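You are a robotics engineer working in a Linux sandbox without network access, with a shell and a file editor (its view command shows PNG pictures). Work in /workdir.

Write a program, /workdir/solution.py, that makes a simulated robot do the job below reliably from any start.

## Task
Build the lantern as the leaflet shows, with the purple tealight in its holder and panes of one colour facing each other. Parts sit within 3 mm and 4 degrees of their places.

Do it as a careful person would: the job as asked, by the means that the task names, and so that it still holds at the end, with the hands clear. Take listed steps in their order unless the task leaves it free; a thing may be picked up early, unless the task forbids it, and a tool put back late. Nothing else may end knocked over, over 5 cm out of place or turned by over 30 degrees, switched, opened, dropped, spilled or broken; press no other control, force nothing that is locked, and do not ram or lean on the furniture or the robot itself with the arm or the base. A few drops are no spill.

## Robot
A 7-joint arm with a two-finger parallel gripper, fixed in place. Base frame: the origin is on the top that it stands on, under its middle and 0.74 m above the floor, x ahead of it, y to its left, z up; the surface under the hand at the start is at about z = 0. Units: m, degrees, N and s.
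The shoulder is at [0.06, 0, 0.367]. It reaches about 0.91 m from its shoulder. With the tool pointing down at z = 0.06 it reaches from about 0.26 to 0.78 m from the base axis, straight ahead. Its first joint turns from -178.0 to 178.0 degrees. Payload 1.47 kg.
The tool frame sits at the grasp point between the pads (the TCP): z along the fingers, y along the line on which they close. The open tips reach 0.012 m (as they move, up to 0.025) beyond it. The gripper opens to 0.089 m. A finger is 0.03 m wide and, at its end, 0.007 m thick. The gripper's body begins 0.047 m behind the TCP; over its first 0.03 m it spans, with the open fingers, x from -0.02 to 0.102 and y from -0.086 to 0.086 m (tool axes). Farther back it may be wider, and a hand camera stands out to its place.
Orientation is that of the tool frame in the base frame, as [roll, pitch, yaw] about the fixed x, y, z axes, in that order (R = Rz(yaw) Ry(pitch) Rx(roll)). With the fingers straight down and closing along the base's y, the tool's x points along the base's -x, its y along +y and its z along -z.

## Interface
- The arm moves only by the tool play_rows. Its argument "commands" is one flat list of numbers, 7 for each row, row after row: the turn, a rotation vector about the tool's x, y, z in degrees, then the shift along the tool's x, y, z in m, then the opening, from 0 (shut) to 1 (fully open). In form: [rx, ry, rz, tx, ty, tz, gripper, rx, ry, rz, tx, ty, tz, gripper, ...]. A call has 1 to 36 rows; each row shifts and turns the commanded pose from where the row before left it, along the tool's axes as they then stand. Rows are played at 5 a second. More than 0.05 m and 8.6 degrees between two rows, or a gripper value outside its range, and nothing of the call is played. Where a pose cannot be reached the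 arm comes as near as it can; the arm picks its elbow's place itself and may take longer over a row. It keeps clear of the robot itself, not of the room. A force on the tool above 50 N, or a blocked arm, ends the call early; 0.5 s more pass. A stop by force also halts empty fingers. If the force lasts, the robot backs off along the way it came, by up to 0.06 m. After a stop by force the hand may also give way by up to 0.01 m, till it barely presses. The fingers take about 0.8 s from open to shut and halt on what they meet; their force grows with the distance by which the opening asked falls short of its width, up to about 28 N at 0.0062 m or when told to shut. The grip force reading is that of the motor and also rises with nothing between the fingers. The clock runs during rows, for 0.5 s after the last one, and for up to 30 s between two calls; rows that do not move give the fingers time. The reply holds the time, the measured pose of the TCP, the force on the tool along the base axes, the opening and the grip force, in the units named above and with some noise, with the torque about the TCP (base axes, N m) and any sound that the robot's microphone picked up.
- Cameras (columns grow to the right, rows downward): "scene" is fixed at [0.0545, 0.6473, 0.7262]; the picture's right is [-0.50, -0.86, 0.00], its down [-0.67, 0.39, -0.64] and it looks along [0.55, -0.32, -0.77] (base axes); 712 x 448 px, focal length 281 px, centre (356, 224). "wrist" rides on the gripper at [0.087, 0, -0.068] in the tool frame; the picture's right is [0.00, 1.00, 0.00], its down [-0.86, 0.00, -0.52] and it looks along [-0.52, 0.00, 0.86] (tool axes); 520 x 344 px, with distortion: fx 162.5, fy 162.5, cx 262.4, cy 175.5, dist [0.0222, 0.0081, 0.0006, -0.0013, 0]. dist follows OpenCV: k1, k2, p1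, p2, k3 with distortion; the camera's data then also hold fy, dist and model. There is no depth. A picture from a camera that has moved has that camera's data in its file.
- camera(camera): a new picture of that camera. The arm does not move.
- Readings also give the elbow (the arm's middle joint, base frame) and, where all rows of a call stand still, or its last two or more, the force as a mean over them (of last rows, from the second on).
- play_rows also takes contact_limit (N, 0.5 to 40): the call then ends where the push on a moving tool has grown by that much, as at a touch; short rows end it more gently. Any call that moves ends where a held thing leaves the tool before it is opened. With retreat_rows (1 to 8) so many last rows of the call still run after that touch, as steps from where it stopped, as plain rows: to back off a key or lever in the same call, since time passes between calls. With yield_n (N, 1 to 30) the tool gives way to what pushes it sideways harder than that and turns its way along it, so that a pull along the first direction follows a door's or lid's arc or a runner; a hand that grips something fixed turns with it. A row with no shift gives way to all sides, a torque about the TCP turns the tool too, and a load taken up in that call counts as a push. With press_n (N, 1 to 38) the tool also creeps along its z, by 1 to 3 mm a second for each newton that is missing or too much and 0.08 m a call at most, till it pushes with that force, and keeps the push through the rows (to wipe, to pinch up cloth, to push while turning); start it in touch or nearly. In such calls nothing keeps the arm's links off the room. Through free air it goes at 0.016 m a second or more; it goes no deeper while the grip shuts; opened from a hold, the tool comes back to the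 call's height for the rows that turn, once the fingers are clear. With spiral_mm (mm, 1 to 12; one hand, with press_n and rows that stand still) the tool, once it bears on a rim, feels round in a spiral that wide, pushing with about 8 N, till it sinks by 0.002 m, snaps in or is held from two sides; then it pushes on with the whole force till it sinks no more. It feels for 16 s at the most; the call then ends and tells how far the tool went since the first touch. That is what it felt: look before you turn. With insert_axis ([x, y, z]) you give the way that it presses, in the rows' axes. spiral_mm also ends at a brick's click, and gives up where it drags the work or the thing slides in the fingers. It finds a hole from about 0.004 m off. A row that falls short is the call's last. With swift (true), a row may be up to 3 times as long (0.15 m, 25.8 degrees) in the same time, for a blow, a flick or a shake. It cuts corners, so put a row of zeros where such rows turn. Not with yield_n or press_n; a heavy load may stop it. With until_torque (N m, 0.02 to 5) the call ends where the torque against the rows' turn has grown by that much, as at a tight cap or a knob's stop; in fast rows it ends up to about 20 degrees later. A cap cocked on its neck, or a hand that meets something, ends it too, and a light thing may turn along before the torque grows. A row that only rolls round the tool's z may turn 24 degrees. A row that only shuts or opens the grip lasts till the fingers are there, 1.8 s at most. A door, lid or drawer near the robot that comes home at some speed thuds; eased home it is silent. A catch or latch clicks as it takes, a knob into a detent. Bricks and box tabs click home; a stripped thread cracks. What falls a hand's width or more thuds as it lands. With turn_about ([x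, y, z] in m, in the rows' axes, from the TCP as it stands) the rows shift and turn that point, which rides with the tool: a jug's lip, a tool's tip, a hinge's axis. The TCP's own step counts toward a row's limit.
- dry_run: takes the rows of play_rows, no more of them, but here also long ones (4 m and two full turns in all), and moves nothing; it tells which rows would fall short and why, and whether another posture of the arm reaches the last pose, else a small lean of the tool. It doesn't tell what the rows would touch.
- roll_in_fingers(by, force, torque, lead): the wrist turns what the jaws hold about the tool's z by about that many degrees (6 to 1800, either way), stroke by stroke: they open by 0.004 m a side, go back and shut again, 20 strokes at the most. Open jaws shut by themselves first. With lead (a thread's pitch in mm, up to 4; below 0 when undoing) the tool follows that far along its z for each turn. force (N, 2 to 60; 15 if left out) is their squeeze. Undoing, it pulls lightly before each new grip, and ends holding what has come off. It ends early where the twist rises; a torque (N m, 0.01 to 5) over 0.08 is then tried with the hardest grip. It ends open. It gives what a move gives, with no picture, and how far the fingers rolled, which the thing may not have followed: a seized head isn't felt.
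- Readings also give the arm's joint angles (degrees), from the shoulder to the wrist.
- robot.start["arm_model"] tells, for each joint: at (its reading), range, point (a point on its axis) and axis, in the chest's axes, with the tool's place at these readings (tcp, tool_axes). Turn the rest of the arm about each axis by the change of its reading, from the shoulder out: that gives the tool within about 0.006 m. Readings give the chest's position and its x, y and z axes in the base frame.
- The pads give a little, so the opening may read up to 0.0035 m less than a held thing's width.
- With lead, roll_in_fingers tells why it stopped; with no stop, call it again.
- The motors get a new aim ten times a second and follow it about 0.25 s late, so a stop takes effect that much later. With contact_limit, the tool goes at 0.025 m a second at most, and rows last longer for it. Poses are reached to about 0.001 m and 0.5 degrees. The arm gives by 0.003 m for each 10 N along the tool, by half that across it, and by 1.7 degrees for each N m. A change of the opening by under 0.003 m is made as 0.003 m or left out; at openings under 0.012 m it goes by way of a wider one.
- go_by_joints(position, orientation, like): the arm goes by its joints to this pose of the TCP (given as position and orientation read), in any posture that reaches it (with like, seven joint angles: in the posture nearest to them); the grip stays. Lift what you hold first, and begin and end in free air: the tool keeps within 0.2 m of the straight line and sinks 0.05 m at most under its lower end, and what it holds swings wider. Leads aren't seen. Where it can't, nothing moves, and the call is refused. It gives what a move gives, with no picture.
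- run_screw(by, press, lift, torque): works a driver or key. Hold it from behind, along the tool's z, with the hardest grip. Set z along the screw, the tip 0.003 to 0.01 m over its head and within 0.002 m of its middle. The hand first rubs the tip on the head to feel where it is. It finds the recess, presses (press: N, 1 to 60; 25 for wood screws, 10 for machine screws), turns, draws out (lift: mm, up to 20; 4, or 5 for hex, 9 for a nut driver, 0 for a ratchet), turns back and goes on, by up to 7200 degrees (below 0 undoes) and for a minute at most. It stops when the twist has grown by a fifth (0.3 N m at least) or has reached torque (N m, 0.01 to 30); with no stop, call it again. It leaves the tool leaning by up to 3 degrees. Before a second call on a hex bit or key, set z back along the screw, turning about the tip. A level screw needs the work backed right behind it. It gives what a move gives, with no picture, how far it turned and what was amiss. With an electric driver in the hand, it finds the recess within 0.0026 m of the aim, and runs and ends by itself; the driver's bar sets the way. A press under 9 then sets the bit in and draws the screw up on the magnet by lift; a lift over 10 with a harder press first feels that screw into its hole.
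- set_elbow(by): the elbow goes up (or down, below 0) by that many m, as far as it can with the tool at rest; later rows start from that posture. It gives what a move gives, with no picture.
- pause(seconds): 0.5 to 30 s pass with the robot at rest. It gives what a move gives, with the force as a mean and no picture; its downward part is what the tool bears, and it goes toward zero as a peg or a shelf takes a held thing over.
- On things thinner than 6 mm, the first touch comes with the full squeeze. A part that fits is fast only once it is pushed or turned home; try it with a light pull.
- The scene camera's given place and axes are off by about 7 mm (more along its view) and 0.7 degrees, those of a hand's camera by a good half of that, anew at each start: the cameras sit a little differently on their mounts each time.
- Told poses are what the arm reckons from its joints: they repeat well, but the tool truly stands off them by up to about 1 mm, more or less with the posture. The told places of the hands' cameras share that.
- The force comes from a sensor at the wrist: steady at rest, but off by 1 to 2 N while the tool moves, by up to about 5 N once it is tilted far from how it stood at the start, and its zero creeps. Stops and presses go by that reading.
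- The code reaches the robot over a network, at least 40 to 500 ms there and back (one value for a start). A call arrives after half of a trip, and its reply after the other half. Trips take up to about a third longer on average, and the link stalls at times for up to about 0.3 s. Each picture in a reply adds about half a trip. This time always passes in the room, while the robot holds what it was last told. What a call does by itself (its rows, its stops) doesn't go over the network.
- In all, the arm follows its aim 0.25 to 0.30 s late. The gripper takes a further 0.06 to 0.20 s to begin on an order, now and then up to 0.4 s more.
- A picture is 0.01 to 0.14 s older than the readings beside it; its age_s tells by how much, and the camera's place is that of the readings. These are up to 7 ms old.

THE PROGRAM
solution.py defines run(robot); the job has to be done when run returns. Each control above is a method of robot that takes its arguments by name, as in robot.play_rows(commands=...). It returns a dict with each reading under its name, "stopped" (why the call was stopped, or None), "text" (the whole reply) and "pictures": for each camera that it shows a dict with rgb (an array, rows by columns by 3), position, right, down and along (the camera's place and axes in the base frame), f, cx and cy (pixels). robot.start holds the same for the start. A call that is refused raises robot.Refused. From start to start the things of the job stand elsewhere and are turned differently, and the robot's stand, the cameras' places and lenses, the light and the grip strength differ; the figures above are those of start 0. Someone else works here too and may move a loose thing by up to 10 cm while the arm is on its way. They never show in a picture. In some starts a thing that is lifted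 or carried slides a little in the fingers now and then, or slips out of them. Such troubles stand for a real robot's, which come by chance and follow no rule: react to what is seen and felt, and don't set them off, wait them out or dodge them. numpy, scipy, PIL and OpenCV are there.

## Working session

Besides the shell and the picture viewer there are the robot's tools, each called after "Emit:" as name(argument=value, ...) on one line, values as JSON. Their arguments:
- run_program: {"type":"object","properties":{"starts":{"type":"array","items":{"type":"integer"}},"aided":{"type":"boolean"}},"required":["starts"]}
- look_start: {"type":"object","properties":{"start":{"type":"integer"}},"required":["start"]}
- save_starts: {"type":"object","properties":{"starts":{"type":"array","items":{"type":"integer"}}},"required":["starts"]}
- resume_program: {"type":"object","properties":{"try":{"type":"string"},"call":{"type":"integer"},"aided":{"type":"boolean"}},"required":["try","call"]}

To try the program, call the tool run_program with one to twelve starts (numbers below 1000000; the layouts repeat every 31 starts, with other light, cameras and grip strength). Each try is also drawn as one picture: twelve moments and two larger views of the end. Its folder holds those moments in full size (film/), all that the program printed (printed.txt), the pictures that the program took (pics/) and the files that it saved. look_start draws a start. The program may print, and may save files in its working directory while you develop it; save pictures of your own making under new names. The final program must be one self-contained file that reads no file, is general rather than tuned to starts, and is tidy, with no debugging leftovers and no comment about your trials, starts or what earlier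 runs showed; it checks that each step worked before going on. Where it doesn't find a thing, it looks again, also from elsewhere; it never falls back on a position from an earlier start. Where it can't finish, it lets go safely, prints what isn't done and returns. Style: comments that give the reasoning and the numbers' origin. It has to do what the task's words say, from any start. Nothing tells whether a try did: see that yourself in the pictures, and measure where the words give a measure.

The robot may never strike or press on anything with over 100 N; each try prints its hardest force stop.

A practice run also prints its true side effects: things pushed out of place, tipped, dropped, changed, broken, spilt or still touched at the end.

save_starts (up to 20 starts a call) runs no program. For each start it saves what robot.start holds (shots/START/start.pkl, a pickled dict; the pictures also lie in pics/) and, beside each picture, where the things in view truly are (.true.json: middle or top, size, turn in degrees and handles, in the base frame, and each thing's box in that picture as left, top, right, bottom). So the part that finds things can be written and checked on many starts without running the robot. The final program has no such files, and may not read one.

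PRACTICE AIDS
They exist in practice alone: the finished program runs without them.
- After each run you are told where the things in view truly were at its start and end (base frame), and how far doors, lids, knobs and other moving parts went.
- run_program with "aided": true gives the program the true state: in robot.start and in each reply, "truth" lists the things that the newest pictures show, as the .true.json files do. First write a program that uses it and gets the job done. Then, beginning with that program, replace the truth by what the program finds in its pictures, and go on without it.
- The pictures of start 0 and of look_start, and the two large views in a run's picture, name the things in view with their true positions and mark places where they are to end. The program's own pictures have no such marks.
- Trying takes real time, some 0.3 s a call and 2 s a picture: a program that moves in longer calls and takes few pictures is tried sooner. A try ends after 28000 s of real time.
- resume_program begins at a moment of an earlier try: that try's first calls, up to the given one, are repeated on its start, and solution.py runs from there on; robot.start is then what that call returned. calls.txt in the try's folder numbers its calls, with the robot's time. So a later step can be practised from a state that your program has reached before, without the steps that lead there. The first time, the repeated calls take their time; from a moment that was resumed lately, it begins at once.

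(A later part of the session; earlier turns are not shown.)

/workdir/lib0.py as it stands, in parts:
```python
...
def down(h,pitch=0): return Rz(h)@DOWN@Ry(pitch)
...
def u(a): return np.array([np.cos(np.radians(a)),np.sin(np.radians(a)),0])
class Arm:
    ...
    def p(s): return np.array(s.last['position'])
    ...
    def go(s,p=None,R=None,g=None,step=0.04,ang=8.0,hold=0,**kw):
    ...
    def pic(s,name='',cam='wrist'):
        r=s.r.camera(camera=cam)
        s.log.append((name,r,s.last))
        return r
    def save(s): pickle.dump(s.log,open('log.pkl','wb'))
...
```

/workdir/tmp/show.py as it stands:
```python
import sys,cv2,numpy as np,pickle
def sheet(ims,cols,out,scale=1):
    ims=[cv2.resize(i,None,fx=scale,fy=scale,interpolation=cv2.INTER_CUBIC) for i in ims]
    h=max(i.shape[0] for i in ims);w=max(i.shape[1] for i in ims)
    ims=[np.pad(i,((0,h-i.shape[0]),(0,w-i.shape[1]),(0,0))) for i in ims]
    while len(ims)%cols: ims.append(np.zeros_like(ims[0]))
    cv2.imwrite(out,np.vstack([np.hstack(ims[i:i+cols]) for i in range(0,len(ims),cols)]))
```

View /workdir/tmp/a.png

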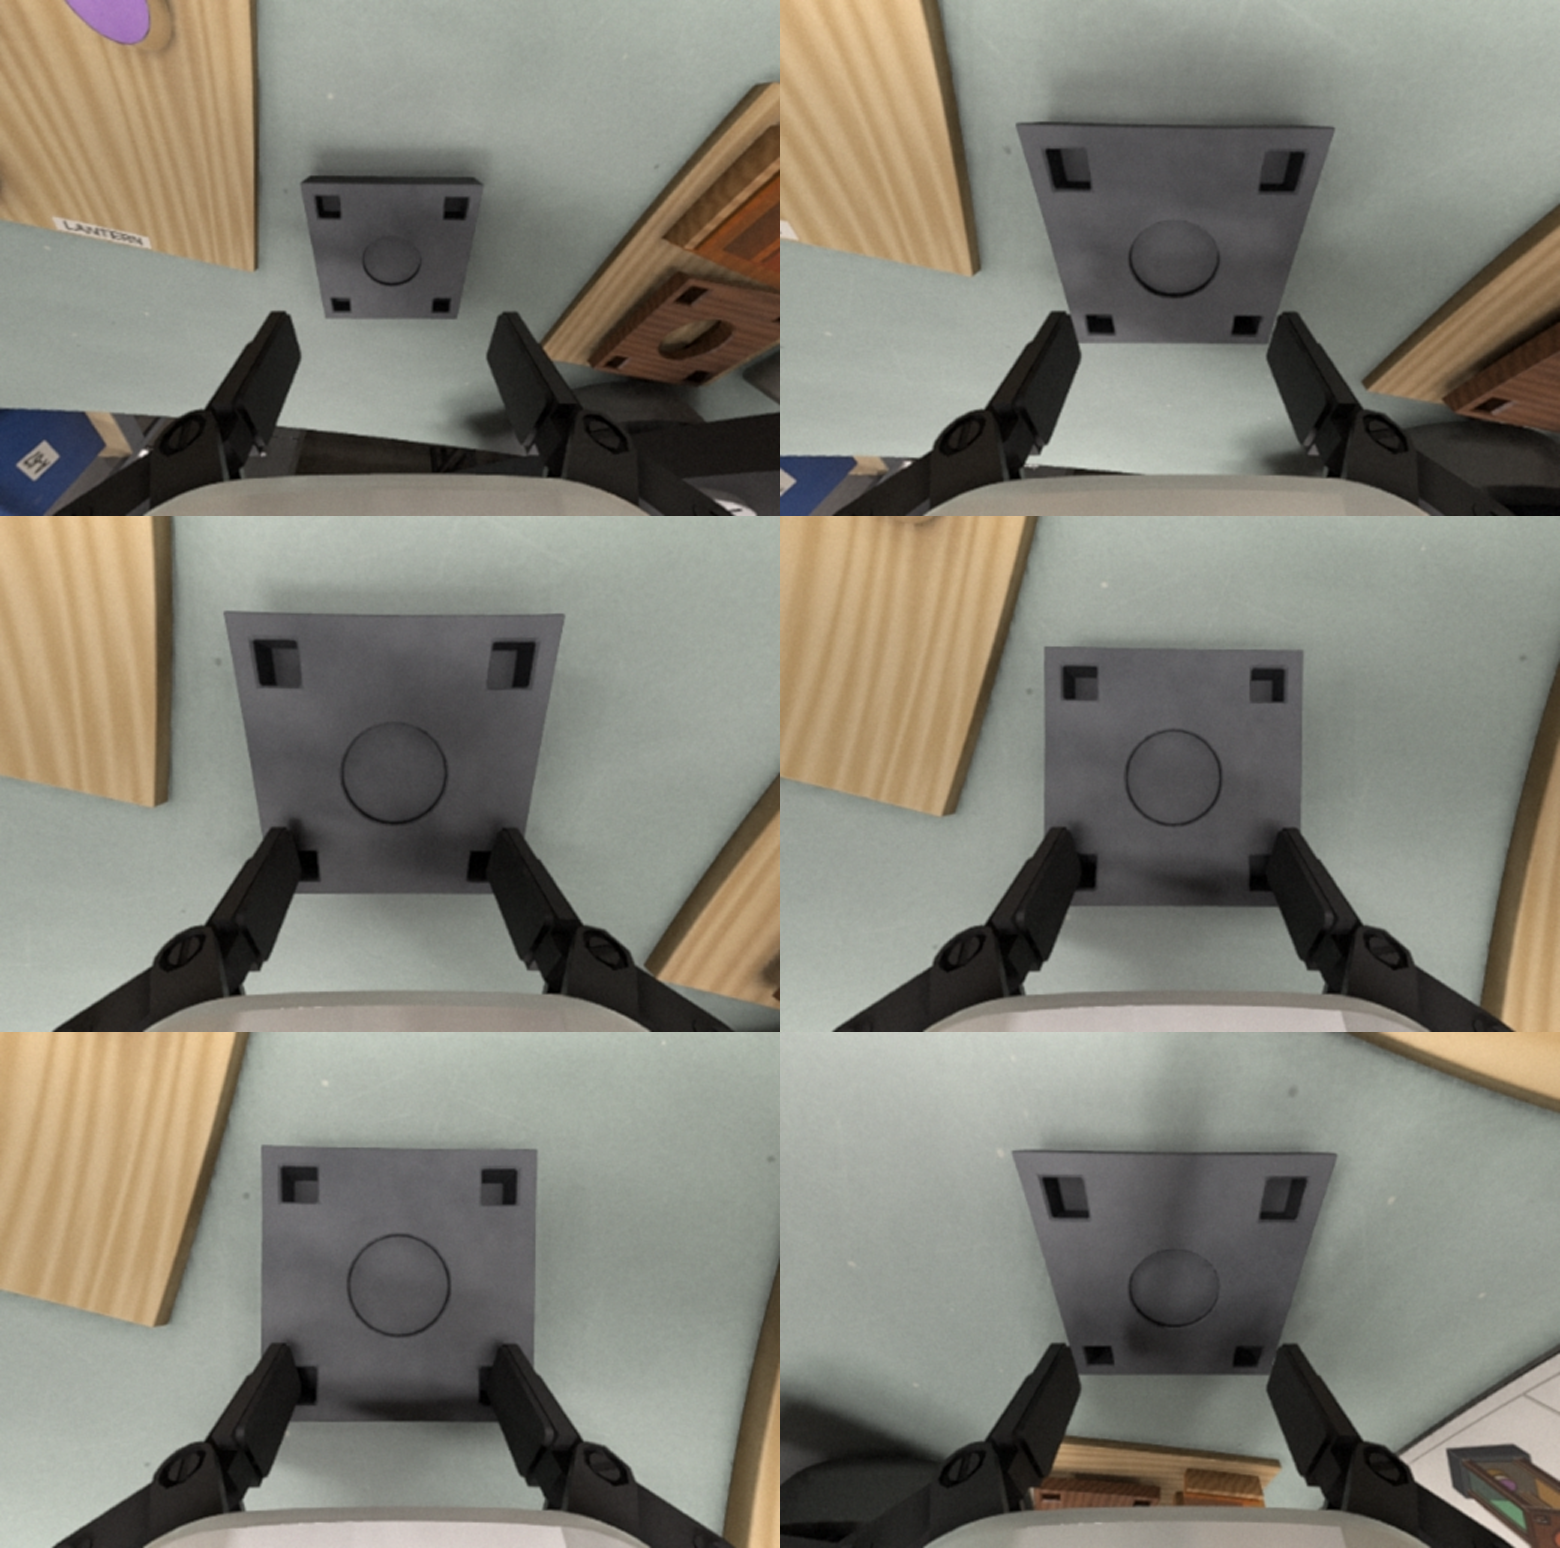

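View /workdir/tmp/b.png

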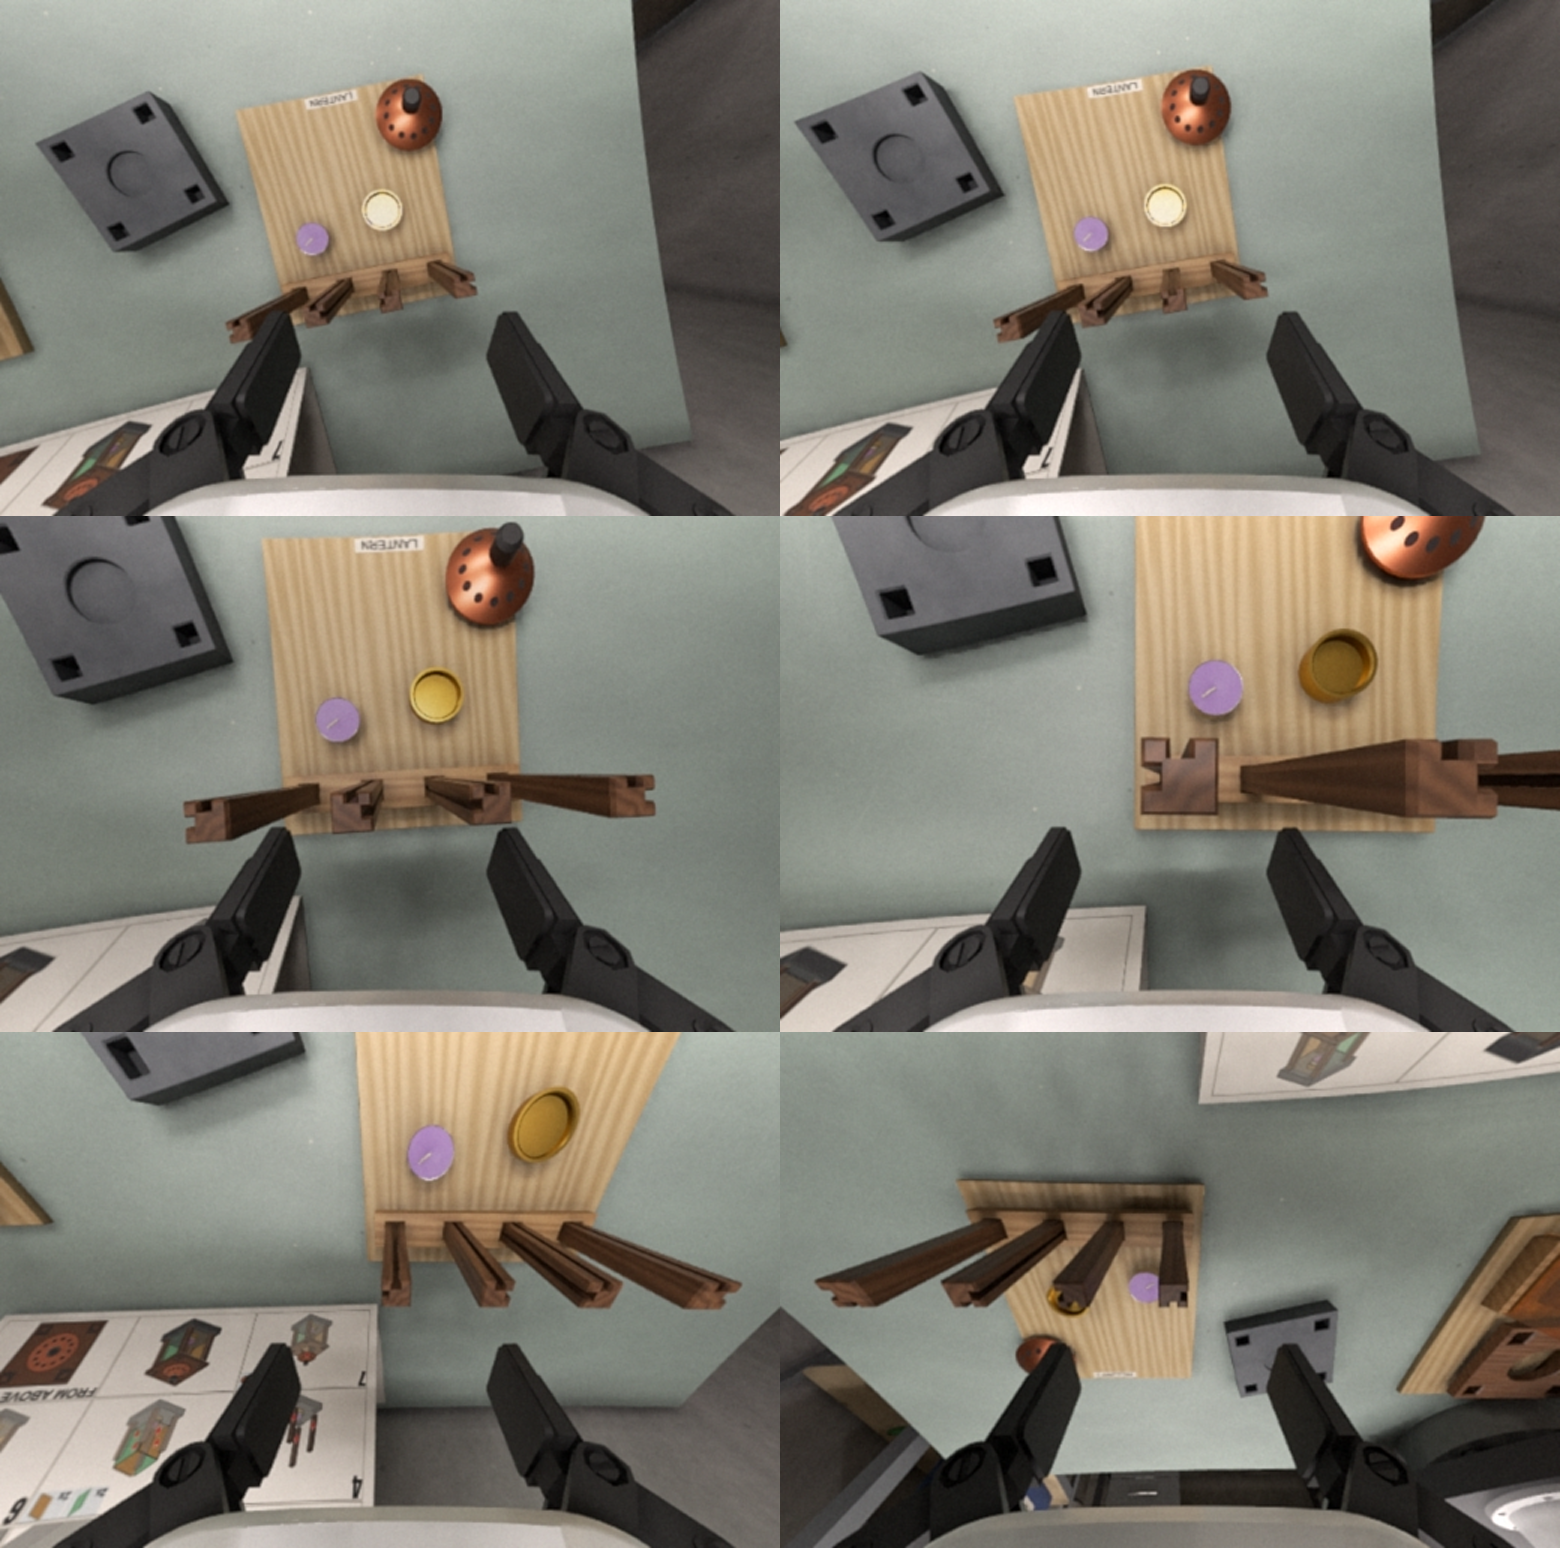

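View /workdir/tmp/c.png

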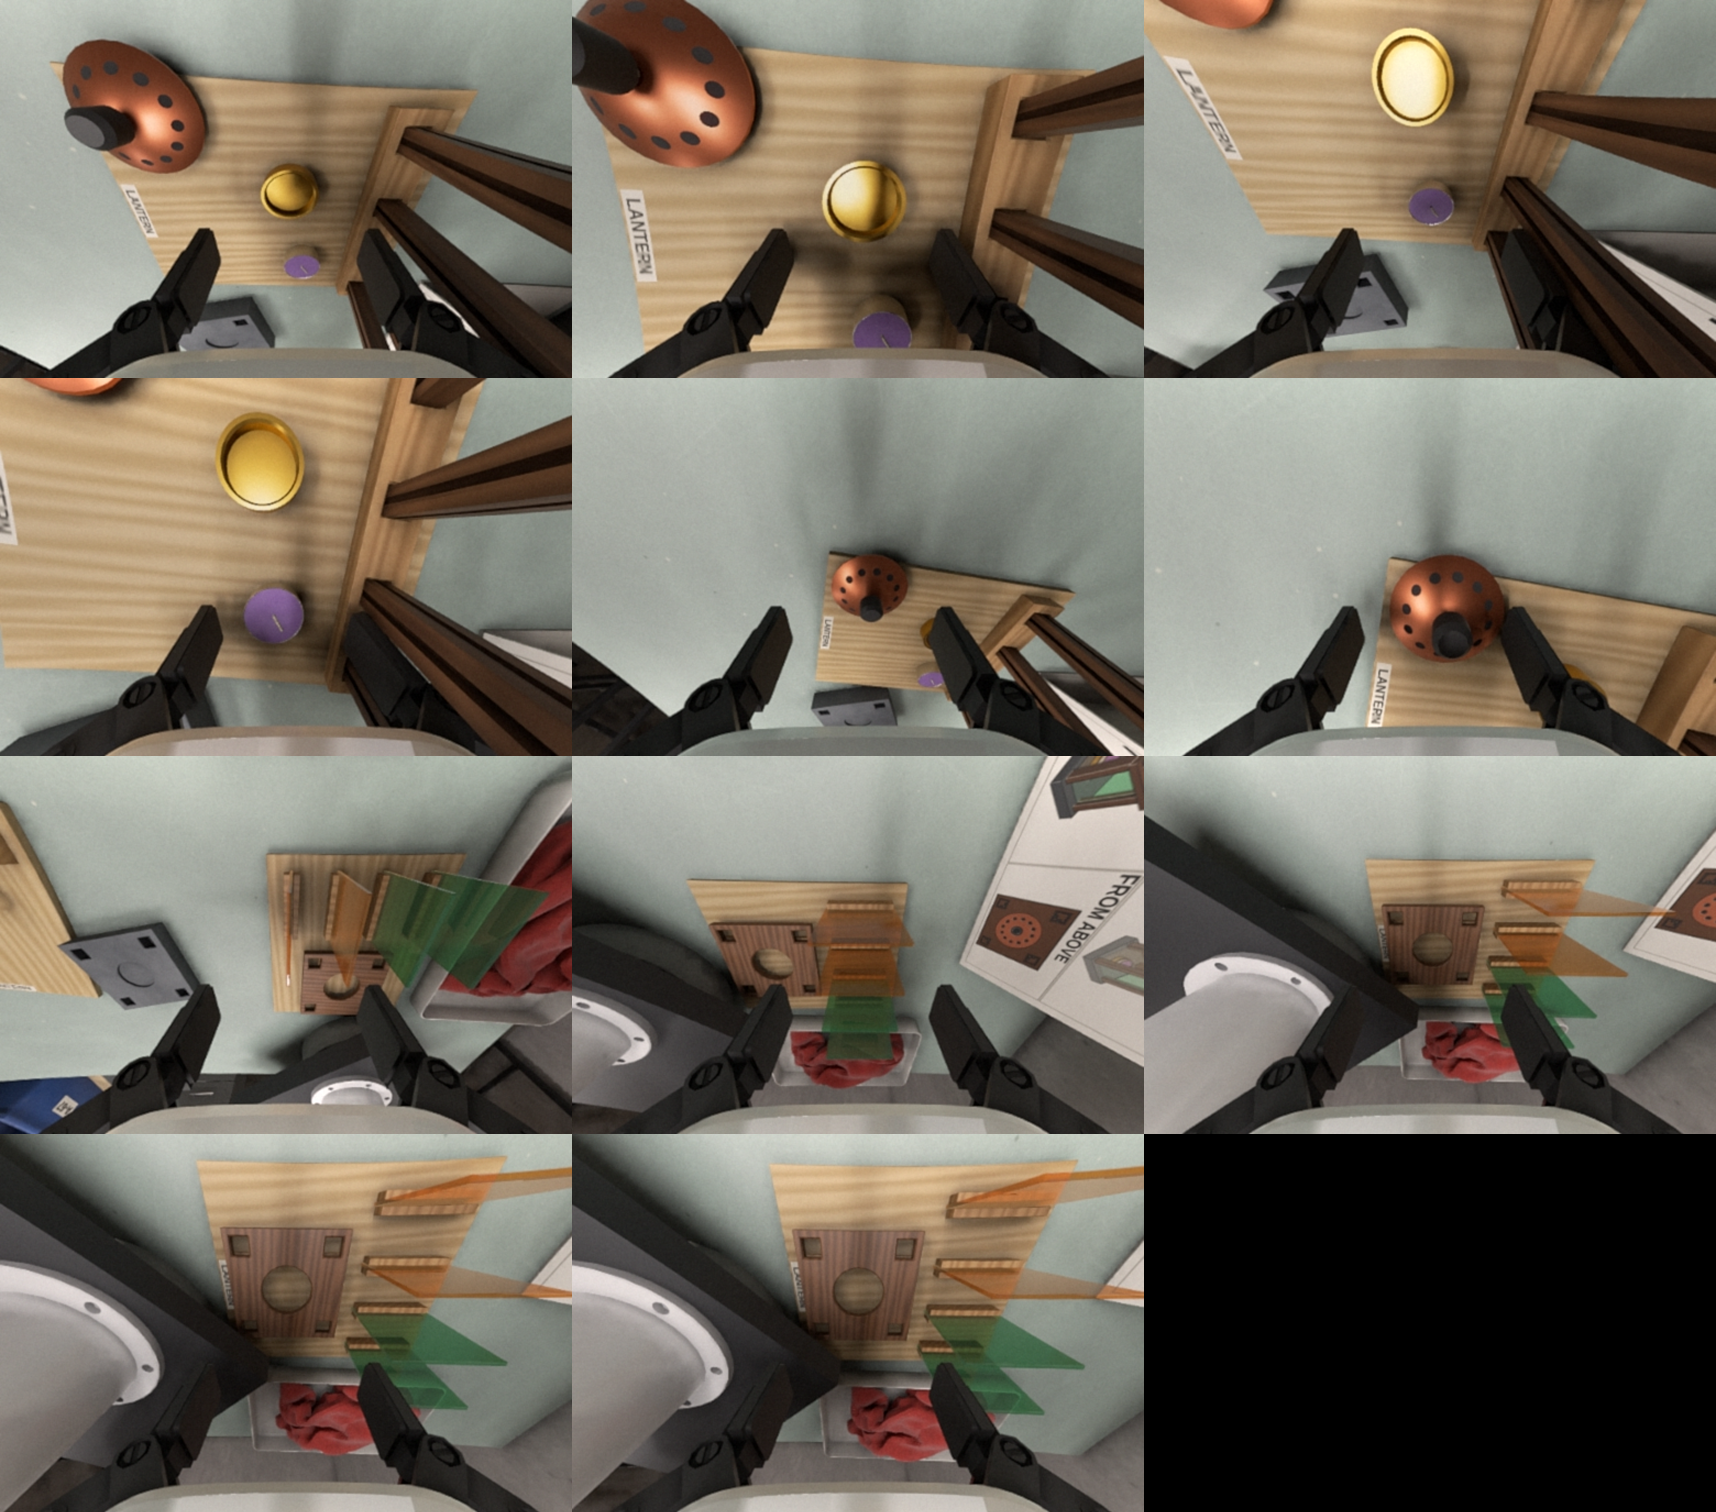

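```bash
cd /workdir; cat > tmp/vis0.py <<'E'
import numpy as np, cv2, pickle
from scipy.spatial.transform import Rotation as Rot
from scipy.optimize import least_squares
from scipy.ndimage import map_coordinates
def Rz(a): return Rot.from_euler('z',a,degrees=True).as_matrix()
class View:
    def __init__(s,pic):
        s.rgb=pic['rgb']; s.img=s.rgb.astype(np.float32)
        R=np.column_stack([pic['right'],pic['down'],pic['along']]); U,_,V=np.linalg.svd(R); s.R0=U@V
        s.p0=np.array(pic['position']); s.f=np.array([pic['f'],pic.get('fy',pic['f'])]); s.c=np.array([pic['cx'],pic['cy']]); s.d=pic.get('dist',np.zeros(5))
        s.set(np.zeros(6))
    def set(s,m):
        s.R=s.R0@Rot.from_rotvec(m[3:6]).as_matrix(); s.p=s.p0+s.R0@m[:3]
    def proj(s,P):
        q=(np.asarray(P)-s.p)@s.R; x,y=q[...,0]/q[...,2],q[...,1]/q[...,2]
        k1,k2,p1,p2,k3=s.d; r=x*x+y*y; g=1+r*(k1+r*(k2+r*k3))
        return np.stack([x*g+2*p1*x*y+p2*(r+2*x*x),y*g+p1*(r+2*y*y)+2*p2*x*y],-1)*s.f+s.c
    def ray(s,uv):
        K=np.array([[s.f[0],0,s.c[0]],[0,s.f[1],s.c[1]],[0,0,1]])
        q=cv2.undistortPoints(np.array(uv,float).reshape(-1,1,2),K,np.array(s.d,float))[:,0]
        return np.c_[q,np.ones(len(q))]@s.R.T
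    def hit(s,uv,z):
        d=s.ray(uv); return s.p+d*((z-s.p[2])/d[:,2:3])
    def ortho(s,c,yaw,half,res,R=None):
        g=np.arange(-half,half+res/2,res); X,Y=np.meshgrid(g,-g)
        P=np.stack([X,Y,0*X],-1)@(Rz(yaw) if R is None else R).T+c
        uv=s.proj(P).astype(np.float32)
        return cv2.remap(s.rgb,uv[...,0],uv[...,1],cv2.INTER_CUBIC)
def search(v,P,T,rng):
    uv=v.proj(P); t=v.proj(P+T*1e-4)-uv; t/=np.linalg.norm(t,axis=1)[:,None]; n=np.c_[t[:,1],-t[:,0]]
    k=np.arange(-rng-1,rng+1.01,0.25)
    q=(uv[:,None]+k[None,:,None]*n[:,None]).astype(np.float32)
    pr=np.stack([map_coordinates(v.img[...,c],[q[...,1],q[...,0]],order=3) for c in range(3)],-1)
    g=np.linalg.norm(pr[:,4:]-pr[:,:-4],axis=2); kk=k[2:-2]
    i=np.clip(np.argmax(g,1),1,len(kk)-2); r=np.arange(len(i))
    a,b,c=g[r,i-1],g[r,i],g[r,i+1]
    o=kk[i]+0.25*np.clip((a-c)/(2*(a-2*b+c)-1e-9),-1,1)
    return uv+o[:,None]*n,n,b
def square(h,z,c=(0,0),n=20,m=0.9):
    t=np.linspace(-h*m,h*m,n);P=[];T=[]
    for a in range(4):
        R=Rz(90*a);P.append(np.c_[np.full(n,h),t,0*t]@R.T+[c[0],c[1],z]);T.append(np.tile(R[:,1],(n,1)))
    return np.vstack(P),np.vstack(T)
E
cat > tmp/cal1.py <<'E'
import sys;sys.path.insert(0,'tmp')
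from vis0 import *
from show import sheet
L=pickle.load(open('runs/004_start1/log.pkl','rb'))
V=[View(l[1]['pictures']['wrist']) for l in L]
idx=[0,1,2,3,4,5]
P,T=square(0.063,0.026)
x=np.r_[np.zeros(6),0.417,0.108,0,149,1,1]
def place(x,P): return (P*[x[10],x[10],1])@Rz(x[9]).T+x[6:9]
f0=V[0].f.copy()
def setx(x):
    for v in V: v.set(x[:6]); v.f=f0*x[11]
for rng in (8,5,3,2,1.5,1.5):
    setx(x);obs=[]
    for i in idx:
        uv,n,g=search(V[i],place(x,P),T@Rz(x[9]).T,rng); ok=g>15
        obs.append((i,uv[ok],n[ok],P[ok]))
    def res(x):
        setx(x)
        return np.concatenate([((V[i].proj(place(x,Q))-uv)*n).sum(1) for i,uv,n,Q in obs]+[x[:3]/0.02,x[3:6]/0.03,[x[8]/0.001,(x[10]-1)/0.003,(x[11]-1)/0.003]])
    r=least_squares(res,x,loss='cauchy',f_scale=rng/5,x_scale=[1e-3]*9+[.1,1e-3,1e-3]);x=r.x
    print(np.round(x[:3]*1000,2),np.round(np.degrees(x[3:6]),2),np.round(x[6:],4),np.median(abs(r.fun)))
setx(x);np.save('tmp/m4.npy',x)
for i,uv,n,Q in obs:
    e=((V[i].proj(place(x,Q))-uv)*n).sum(1)
    print(i,[round(float(np.median(e[abs(Q@Rz(90*a)[:,0]-0.063)<1e-6])),2) for a in range(4)])
ims=[]
def grid(im,half,res,step=0.002):
    im=np.clip(im[:,:,::-1]*1.0,0,255).astype(np.uint8).copy()
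    for k in np.arange(-half,half+1e-9,step):
        a=int(round((k+half)/res)); big=abs(k/0.01-round(k/0.01))<1e-6
        cv2.line(im,(a,0),(a,14 if big else 6),(0,255,255));cv2.line(im,(0,a),(14 if big else 6,a),(0,255,255))
    return im
for i,s in ((2,(-1,1)),(3,(-1,-1))):
    c=place(x,np.array([[0.046*s[0],0.046*s[1],0.026]]))[0]
    ims.append(grid(np.clip(V[i].ortho(c,x[9],0.02,0.0001)*1.8,0,255),0.02,0.0001))
ims.append(grid(np.clip(V[3].ortho(place(x,np.array([[0,0,0.026]]))[0],x[9],0.03,0.00015)*1.8,0,255),0.03,0.00015))
ims.append(grid(np.clip(V[9].ortho(np.array([0.635,0.084,0.141]),43,0.012,0.00006)*1.5,0,255),0.012,0.00006,0.001))
ims.append(grid(np.clip(V[9].ortho(np.array([0.675,0.121,0.141]),43,0.012,0.00006)*1.5,0,255),0.012,0.00006,0.001))
ims.append(grid(np.clip(V[21].ortho(np.array([0.192,-0.098,0.027]),47,0.07,0.00035)*1.5,0,255),0.07,0.00035))
sheet(ims,3,'tmp/a.png')
E
python3 tmp/cal1.py
```

```text
[-1.25  0.97 -0.14] [-0.16  0.42 -0.1 ] [ 4.174000e-01  1.085000e-01 -8.000000e-04  1.487229e+02  1.001500e+00
  1.002600e+00] 0.24448261172060745
[-1.17  0.92 -0.23] [-0.19  0.38 -0.05] [ 4.174000e-01  1.085000e-01 -8.000000e-04  1.486476e+02  1.002000e+00
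  1.002000e+00] 0.21718701981460053
[-1.37  1.09 -0.55] [-0.21  0.38 -0.03] [ 4.173000e-01  1.088000e-01 -0.000000e+00  1.486258e+02  1.000100e+00
  9.997000e-01] 0.2040599219605644
[-1.49  1.02 -0.76] [-0.28  0.4  -0.08] [4.173000e-01 1.089000e-01 2.000000e-04 1.486763e+02 9.999000e-01
 9.996000e-01] 0.17442482347855093
[-1.51  1.   -0.84] [-0.31  0.4  -0.09] [4.173000e-01 1.090000e-01 3.000000e-04 1.486797e+02 9.999000e-01
 9.996000e-01] 0.1683732700381723
[-1.51  1.   -0.84] [-0.31  0.4  -0.09] [4.173000e-01 1.090000e-01 3.000000e-04 1.486807e+02 9.998000e-01
 9.996000e-01] 0.16962988953332528
0 [0.02, -0.12, -0.13, 0.16]
1 [-0.28, 0.01, 1.8, -0.24]
2 [0.04, -0.1, -0.11, 0.15]
3 [-0.04, 0.02, -0.09, -0.31]
4 [-0.05, 0.06, 0.09, 0.12]
5 [0.32, 0.61, 0.22, 0.09]
```

View /workdir/tmp/a.png

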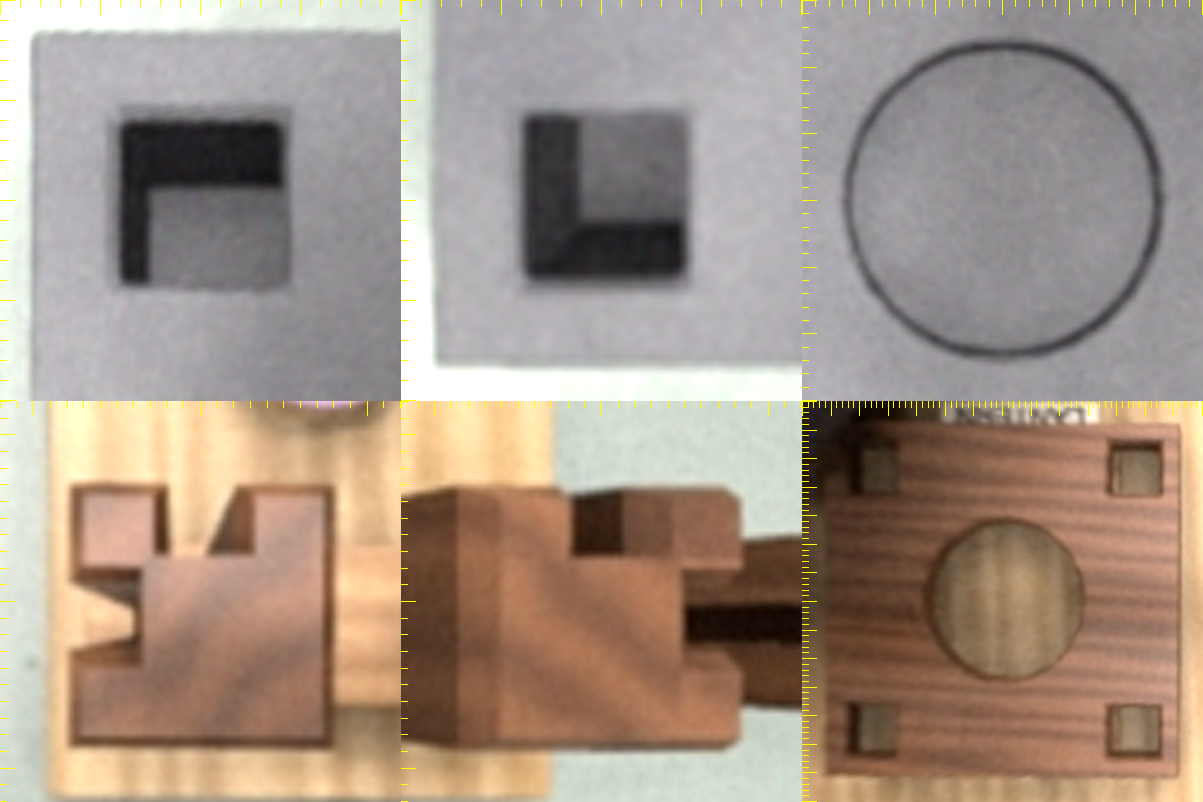

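```bash
cd /workdir; cat > tmp/k1.py <<'E'
import sys;sys.path.insert(0,'tmp')
from vis0 import *
from show import sheet
np.set_printoptions(precision=4,suppress=True,linewidth=150)
for s in (0,1,7):
    d=pickle.load(open(f'shots/{s}/start.pkl','rb'));m=d['arm_model']
    P=np.array(m['point']);A=np.array(m['axis']);tcp=np.array(m['tcp']);Rt=np.array(m['tool_axes']).T
    for i in range(7):
        R=Rot.from_rotvec(-np.radians(m['at'][i])*A[i]).as_matrix();o=P[i].copy()
        P[i+1:]=(P[i+1:]-o)@R.T+o;A[i+1:]=A[i+1:]@R.T;tcp=R@(tcp-o)+o;Rt=R@Rt
    print(np.c_[P,A],tcp,Rt) if s<1 else print(tcp)
ims=[]
for s in (5,7,8,15):
    d=pickle.load(open(f'shots/{s}/start.pkl','rb'));v=View(d['pictures']['scene'])
    im=v.ortho(np.array([0,0,0.1]),0,0.3,0.0015)[:,:,::-1].copy()
    im=np.clip(im*1.6,0,255).astype(np.uint8)
    for k in range(-3,4):
        a=int(200+k*0.1/0.0015);cv2.line(im,(a,0),(a,400),(0,200,200));cv2.line(im,(0,a),(400,a),(0,200,200))
    ims.append(im)
sheet(ims,4,'tmp/a.png')
E
python3 tmp/k1.py; python3 -c "
import cv2;print(cv2.imread('runs/004_start1/film/'+sorted(__import__('os').listdir('runs/004_start1/film'))[0]).shape)"; ls runs/004_start1/film
```

```text
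[[ 0.06    0.      0.      0.      0.      1.    ]
 [ 0.06    0.      0.     -0.      1.      0.    ]
 [ 0.06   -0.      0.293   0.      0.      1.    ]
 [ 0.1125 -0.      0.2931 -0.      0.9999  0.    ]
 [ 0.035  -0.0001  0.6356  0.0001 -0.0001  1.    ]
 [ 0.035  -0.0001  0.6356  0.      1.     -0.    ]
 [-0.0409 -0.0001  0.7327  0.0002 -0.      1.    ]] [-0.0409 -0.      0.8825] [[-1.      0.      0.0002]
 [-0.     -1.     -0.    ]
 [ 0.0002 -0.      1.    ]]
[-0.0412  0.0001  0.8823]
[-0.0407 -0.      0.8824]
(400, 640, 3)
00_0s.png
01_12s.png
02_24s.png
03_32s.png
04_43s.png
05_55s.png
06_66s.png
07_77s.png
08_89s.png
09_95s.png
10_108s.png
11_117s.png
```

View /workdir/tmp/a.png

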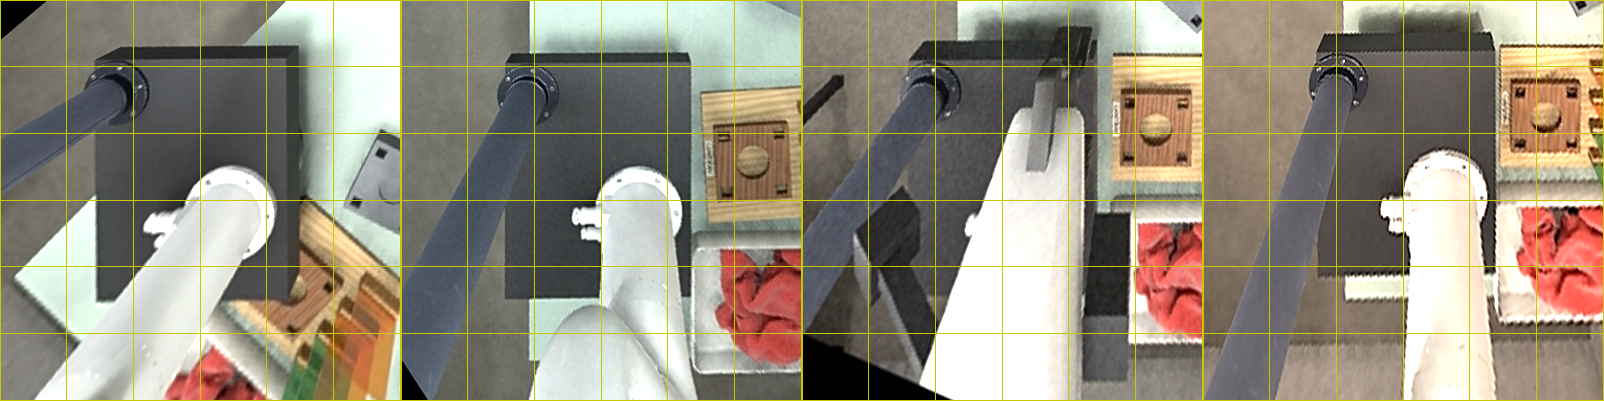

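```bash
cd /workdir; cat > tmp/ex2.py <<'E'
def run(robot):
    a=Arm(robot)
    S=robot.start
    def gj(p,R,like):
        o=Rot.from_matrix(R).as_euler('xyz',degrees=True)
        try:
            a.last=l=robot.go_by_joints(position=[float(x) for x in p],orientation=[float(x) for x in o],like=like)
            print('gj',np.round((a.p-p)*1000,1),l['t'],l['joint angles'],l['stopped'])
        except robot.Refused as e: print('refused',e)
    a.go([a.p[0],a.p[1],0.35])
    gj([0.42,0.1,0.3],down(15),[15,0,0,120,0,60,0])
    print(a.last['text'])
    for z in (0.2,0.1,0.06,0.2): a.go([0.42,0.1,z],down(15))
    a.go([0.42,0.1,0.2],down(105))
    a.go([0.42,0.1,0.2],down(-75))
    a.go([0.30,0.1,0.2],down(15))
    a.go([0.30,0.1,0.06],down(15))
    a.go([0.30,0.1,0.2],down(15))
    a.go([0.70,0.15,0.25],down(45))
    a.go([0.76,0.2,0.25],down(45,20))
    a.go([0.42,0.1,0.25],down(-45,20))
    a.go([0.42,0.1,0.13],down(-45,20))
    a.go([0.42,0.1,0.25],down(-45,20))
    a.go([0.42,0.1,0.25],down(0,0))
    a.last=robot.set_elbow(by=0.2);print(a.last['text'])
    r=robot.dry_run(commands=[0,0,0,0.5,0,0,1]);print(r)
    gj([0.42,0.1,0.25],down(0,0),[15,0,0,120,0,60,15])
    gj([0.42,0.1,0.25],down(0,0),[-15,0,30,120,0,60,15])
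    sc=S['scene']; c=sc['position']+0.42*sc['along']
    h=np.degrees(np.arctan2(sc['along'][1],sc['along'][0]))
    c=sc['position']+0.33*u(h); c[2]=0.36
    print(c,h)
    for dh,g in ((90,1.0),(0,1.0),(0,0.3),(0,0.0)):
        a.go(c,down(h+dh),g=g,hold=5); a.pic('s','scene'); a.pic('w')
    a.save()
E
cat lib0.py tmp/ex2.py > solution.py
```

```text
(no output)
```

Emit:
run_program(starts=[1], aided=true)

```text
start 1: the program crashed; ended at 41 s after 21 calls; force stops 0; side effects: none; picture: runs/005_start1/film.png
truly, at the start (base frame, m): lantern base middle [0.417, 0.108, 0.013], turned 149.0 degrees; corner post middle [0.754, 0.194, 0.076], turned 43.0 degrees; orange pane middle [0.339, -0.122, 0.062], turned -43.0 degrees; corner post middle [0.715, 0.158, 0.076], turned 133.0 degrees; green pane middle [0.265, -0.201, 0.062], turned -43.0 degrees; corner post middle [0.675, 0.121, 0.076], turned 43.0 degrees; orange pane middle [0.302, -0.162, 0.062], turned -43.0 degrees; corner post middle [0.635, 0.084, 0.076], turned 133.0 degrees; green pane middle [0.229, -0.241, 0.062], turned -43.0 degrees; candle holder middle [0.665, 0.22, 0.016], turned 122.0 degrees; purple tealight middle [0.614, 0.149, 0.017], turned -108.0 degrees; top frame middle [0.192, -0.098, 0.022], turned -133.0 degrees; chimney cap middle [0.636, 0.326, 0.032], turned -19.0 degrees; lantern leaflet middle [0.606, -0.216, 0.133], turned -135.0 degrees; pane board middle [0.23, -0.134, 0.014], turned -133.0 degrees; wax board middle [0.438, -0.34, 0.745], turned -135.0 degrees
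truly, at the end (base frame, m): lantern base middle [0.417, 0.108, 0.013], turned 149.0 degrees; corner post middle [0.754, 0.194, 0.076], turned 43.0 degrees; orange pane middle [0.339, -0.122, 0.062], turned -43.0 degrees; corner post middle [0.715, 0.158, 0.076], turned 133.0 degrees; green pane middle [0.265, -0.201, 0.062], turned -43.0 degrees; corner post middle [0.675, 0.121, 0.076], turned 43.0 degrees; orange pane middle [0.302, -0.162, 0.062], turned -43.0 degrees; corner post middle [0.635, 0.084, 0.076], turned 133.0 degrees; green pane middle [0.229, -0.241, 0.062], turned -43.0 degrees; candle holder middle [0.665, 0.22, 0.016], turned 122.0 degrees; purple tealight middle [0.614, 0.149, 0.017], turned -108.0 degrees; top frame middle [0.192, -0.098, 0.022], turned -133.0 degrees; chimney cap middle [0.636, 0.326, 0.032], turned -19.0 degrees; post board middle [0.632, 0.207, 0.013], turned -137.0 degrees; pane board middle [0.23, -0.134, 0.014], turned -133.0 degrees; lantern leaflet middle [0.606, -0.216, 0.133], turned -135.0 degrees
, 'size': [0.084, 0.003, 0.105], 'yaw': -43.0, 'tilt': 2, 'foot_top_z': [0.009, 0.114]}, {'name': 'corner post', 'centre': [0.715, 0.158, 0.076], 'size': [0.016, 0.016, 0.13], 'yaw': 133.0, 'tilt': 0, 'foot_top_z': [0.011, 0.141]}, {'name': 'green pane', 'centre': [0.265, -0.201, 0.062], 'size': [0.084, 0.003, 0.105], 'yaw': -43.0, 'tilt': 2, 'foot_top_z': [0.009, 0.114]}, {'name': 'corner post', 'centre': [0.675, 0.121, 0.076], 'size': [0.016, 0.016, 0.13], 'yaw': 43.0, 'tilt': 0, 'foot_top_z': [0.011, 0.141]}, {'name': 'orange pane', 'centre': [0.302, -0.162, 0.062], 'size': [0.084, 0.003, 0.105], 'yaw': -43.0, 'tilt': 2, 'foot_top_z': [0.009, 0.114]}, {'name': 'corner post', 'centre': [0.635, 0.084, 0.076], 'size': [0.016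, 0.016, 0.13], 'yaw': 133.0, 'tilt': 0, 'foot_top_z': [0.011, 0.141]}, {'name': 'green pane', 'centre': [0.229, -0.241, 0.062], 'size': [0.084, 0.003, 0.105], 'yaw': -43.0, 'tilt': 2, 'foot_top_z': [0.009, 0.114]}, {'name': 'candle holder', 'centre': [0.665, 0.22, 0.016], 'size': [0.046, 0.046, 0.014], 'yaw': 122.0, 'tilt': 0, 'foot_top_z': [0.009, 0.023]}, {'name': 'purple tealight', 'centre': [0.614, 0.149, 0.017], 'size': [0.038, 0.038, 0.015], 'yaw': -108.0, 'tilt': 0, 'foot_top_z': [0.009, 0.024]}, {'name': 'top frame', 'centre': [0.192, -0.098, 0.022], 'size': [0.124, 0.124, 0.011], 'yaw': -133.0, 'tilt': 0, 'foot_top_z': [0.016, 0.027]}, {'name': 'chimney cap', 'centre': [0.636, 0.326, 0.032], 'size': [0.076, 0.076, 0.045], 'yaw': -19.0, 'tilt': 0, 'foot_top_z': [0.009, 0.054]}, {'name': 'post board', 'centre': [0.632, 0.207, 0.013], 'size': [0.22, 0.26, 0.025], 'yaw': -137.0, 'tilt': 0, 'foot_top_z': [0.0, 0.025]}, {'name': 'pane board', 'centre': [0.23, -0.134, 0.014], 'size': [0.22, 0.26, 0.027], 'yaw': -133.0, 'tilt': 0, 'foot_top_z': [0.0, 0.027]}, {'name': 'lantern leaflet', 'centre': [0.606, -0.216, 0.133], 'size': [0.42, 0.193, 0.265], 'yaw': -135.0, 'tilt': 0, 'foot_top_z': [0.0, 0.265]}], 'pictures': {}}
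gj [ 0.1 -0.5 -0.2] 39.7 [14.3, -12.3, 1.2, 143.5, 0.1, 48.7, 15.4] None
gj [ 0.  -0.5 -0.3] 40.8 [8.7, -12.4, 6.8, 143.6, 1.7, 48.7, 14.2] None
Traceback (most recent call last):
  File "solution.py", line 83, in run
    sc=S['scene']; c=sc['position']+0.42*sc['along']
       ~^^^^^^^^^
KeyError: 'scene'
```

```bash
cd /workdir; cut -c1-260 runs/005_start1/printed.txt | grep -v -E "^(chest|force|wrist|finger|gripper)" | head -40; sed -i "s/S\['scene'\]/S['pictures']['scene']/; s/;print(r)$//" tmp/ex2.py; cat lib0.py tmp/ex2.py > solution.py
python3 - <<'E'
s=open('lib0.py').read()+'''
def run(robot):
    a=Arm(robot); S=robot.start
    a.go([a.p[0],a.p[1],0.35])
    a.go([0.4,0.1,0.35],down(90))
    sc=S['pictures']['scene']
    h=np.degrees(np.arctan2(sc['along'][1],sc['along'][0]))
    c=sc['position']+0.36*u(h); c[2]=0.42
    for dh,g in ((90,1.0),(0,1.0),(0,0.3),(0,0.0)):
        a.go(c,down(h+dh),g=g,hold=5); a.pic('s','scene'); a.pic('w')
    a.save()
'''
open('solution.py','w').write(s)
E
```

```text
go [ 0.4365 -0.2743  0.35  ] err [ 0.  -0.1 -0.1] [ 0.  -0.1 -0. ] F [0.1, -0.3, -0.1] gap 0.0889 0.1 t 0.8 J [-39, -2, 3, 115, 0, 67, 144] None
gj [-0.1  0.9 -0.2] 4.5 [14.3, -16.5, 1.4, 138.6, 0.2, 58.1, 0.6] None
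t: 4.5
position: [0.4199, 0.1009, 0.2998]
orientation: [179.7, 0.1, 15.0]
joint angles: [14.3, -16.5, 1.4, 138.6, 0.2, 58.1, 0.6]
elbow: [0.028, -0.007, 0.6631]
go [0.42 0.1  0.2 ] err [-0.5 -0.9 -0.1] [ 0.3 -0.1  0.1] F [0.5, -0.5, -0.3] gap 0.0889 0.1 t 5.8 J [14, -6, 1, 147, 1, 39, 0] None
go [0.42 0.1  0.1 ] err [ 0.3  0.7 -0.4] [-0.   0.1  0.1] F [-0.1, -0.1, -0.1] gap 0.0889 0.0 t 7.1 J [14, 12, 1, 149, -1, 19, 1] None
go [0.42 0.1  0.06] err [0.8 0.4 0.5] [-0.1  0.1 -0.2] F [0.3, -0.2, 0.1] gap 0.0889 0.0 t 8.1 J [14, 20, 1, 148, -2, 12, 2] None
go [0.42 0.1  0.2 ] err [ 0.1 -0.3  0.6] [0.2 0.  0.2] F [0.3, -0.1, 0.2] gap 0.0889 0.0 t 9.6 J [14, -6, 2, 147, 1, 39, 0] None
go [0.42 0.1  0.2 ] err [-0.1 -0.1 -1.1] [ 0.3 -0.1 -0.1] F [0.0, -0.1, 0.2] gap 0.0889 0.1 t 12.7 J [18, -6, -3, 147, -1, 39, -89] None
go [0.42 0.1  0.2 ] err [ 0.1 -0.8 -1.3] [ 0.3  0.1 -0. ] F [0.2, -0.1, 0.0] gap 0.0889 0.0 t 18.0 J [7, -6, 9, 147, 1, 38, 90] None
go [0.3 0.1 0.2] err [-0.1  0.2  0.6] [ 0.   0.2 -0.1] F [0.5, -0.1, -0.5] gap 0.0889 0.0 t 21.1 J [25, -31, -2, 168, -2, 43, 9] None
go [0.3  0.1  0.06] err [0.  0.1 0. ] [ 0.  -0.3  0. ] F [1.1, -0.1, 0.7] gap 0.0889 0.0 t 22.6 J [24, 9, 0, 169, 4, 2, 5] None
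go [0.3 0.1 0.2] err [-1.1 -0.5  0. ] [-0.  -0.   0.1] F [0.1, 0.2, 0.1] gap 0.0889 0.0 t 24.2 J [28, -31, -6, 168, -4, 43, 11] None
go [0.7  0.15 0.25] err [ 0.1  1.  -0.3] [ 0.2 -0.2  0. ] F [0.1, 0.2, 0.1] gap 0.0889 0.2 t 27.1 J [18, 42, -8, 69, 6, 69, -35] None
go [0.76 0.2  0.25] err [0.1 0.1 0.4] [ 0.1 -0.1 -0.3] F [-0.1, -0.5, 0.1] gap 0.0889 0.1 t 28.4 J [16, 44, -4, 72, 17, 48, -41] None
go [0.42 0.1  0.25] err [-0.7  0.1 -2.7] [0.6 0.6 0.2] F [0.1, -0.1, -0.1] gap 0.0889 0.1 t 31.5 J [49, -18, -25, 150, -39, 45, 98] None
go [0.42 0.1  0.13] err [-0.7  0.7 -0.5] [-0.3 -0.5  0.1] F [-0.2, -0.2, -0.1] gap 0.0889 0.0 t 32.8 J [46, 5, -27, 152, -47, 21, 108] None
go [0.42 0.1  0.25] err [-0.1  0.6  0.8] [ 0.1  0.  -0. ] F [0.3, -0.1, -0.1] gap 0.0889 0.1 t 34.2 J [50, -18, -26, 149, -38, 46, 96] None
go [0.42 0.1  0.25] err [-0.3 -0.3 -0.3] [-0.3  0.  -0.1] F [0.1, 0.0, -0.2] gap 0.0889 0.0 t 36.7 J [65, -18, -48, 143, -18, 51, 29] None
t: 37.9
position: [0.4198, 0.0998, 0.2496]
orientation: [179.7, 0.0, 0.0]
joint angles: [52.4, -15.1, -36.2, 143.3, -12.0, 49.7, 25.0]
elbow: [0.0629, -0.047, 0.6609]
out of reach, approached as far as the arm can: row 1
{'stopped': None, 'text': 'would fall short: row 1 (row 1: the arm is stretched; short by 0.155 m and 0.0 degrees; no clear posture reaches the last pose from here)', 'would fall short': 'row 1 (row 1: the arm is stretched; short by 0.155 m and 0.0 degrees; no
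gj [ 0.1 -0.5 -0.2] 39.7 [14.3, -12.3, 1.2, 143.5, 0.1, 48.7, 15.4] None
gj [ 0.  -0.5 -0.3] 40.8 [8.7, -12.4, 6.8, 143.6, 1.7, 48.7, 14.2] None
Traceback (most recent call last):
  File "solution.py", line 83, in run
    sc=S['scene']; c=sc['position']+0.42*sc['along']
       ~^^^^^^^^^
KeyError: 'scene'
```

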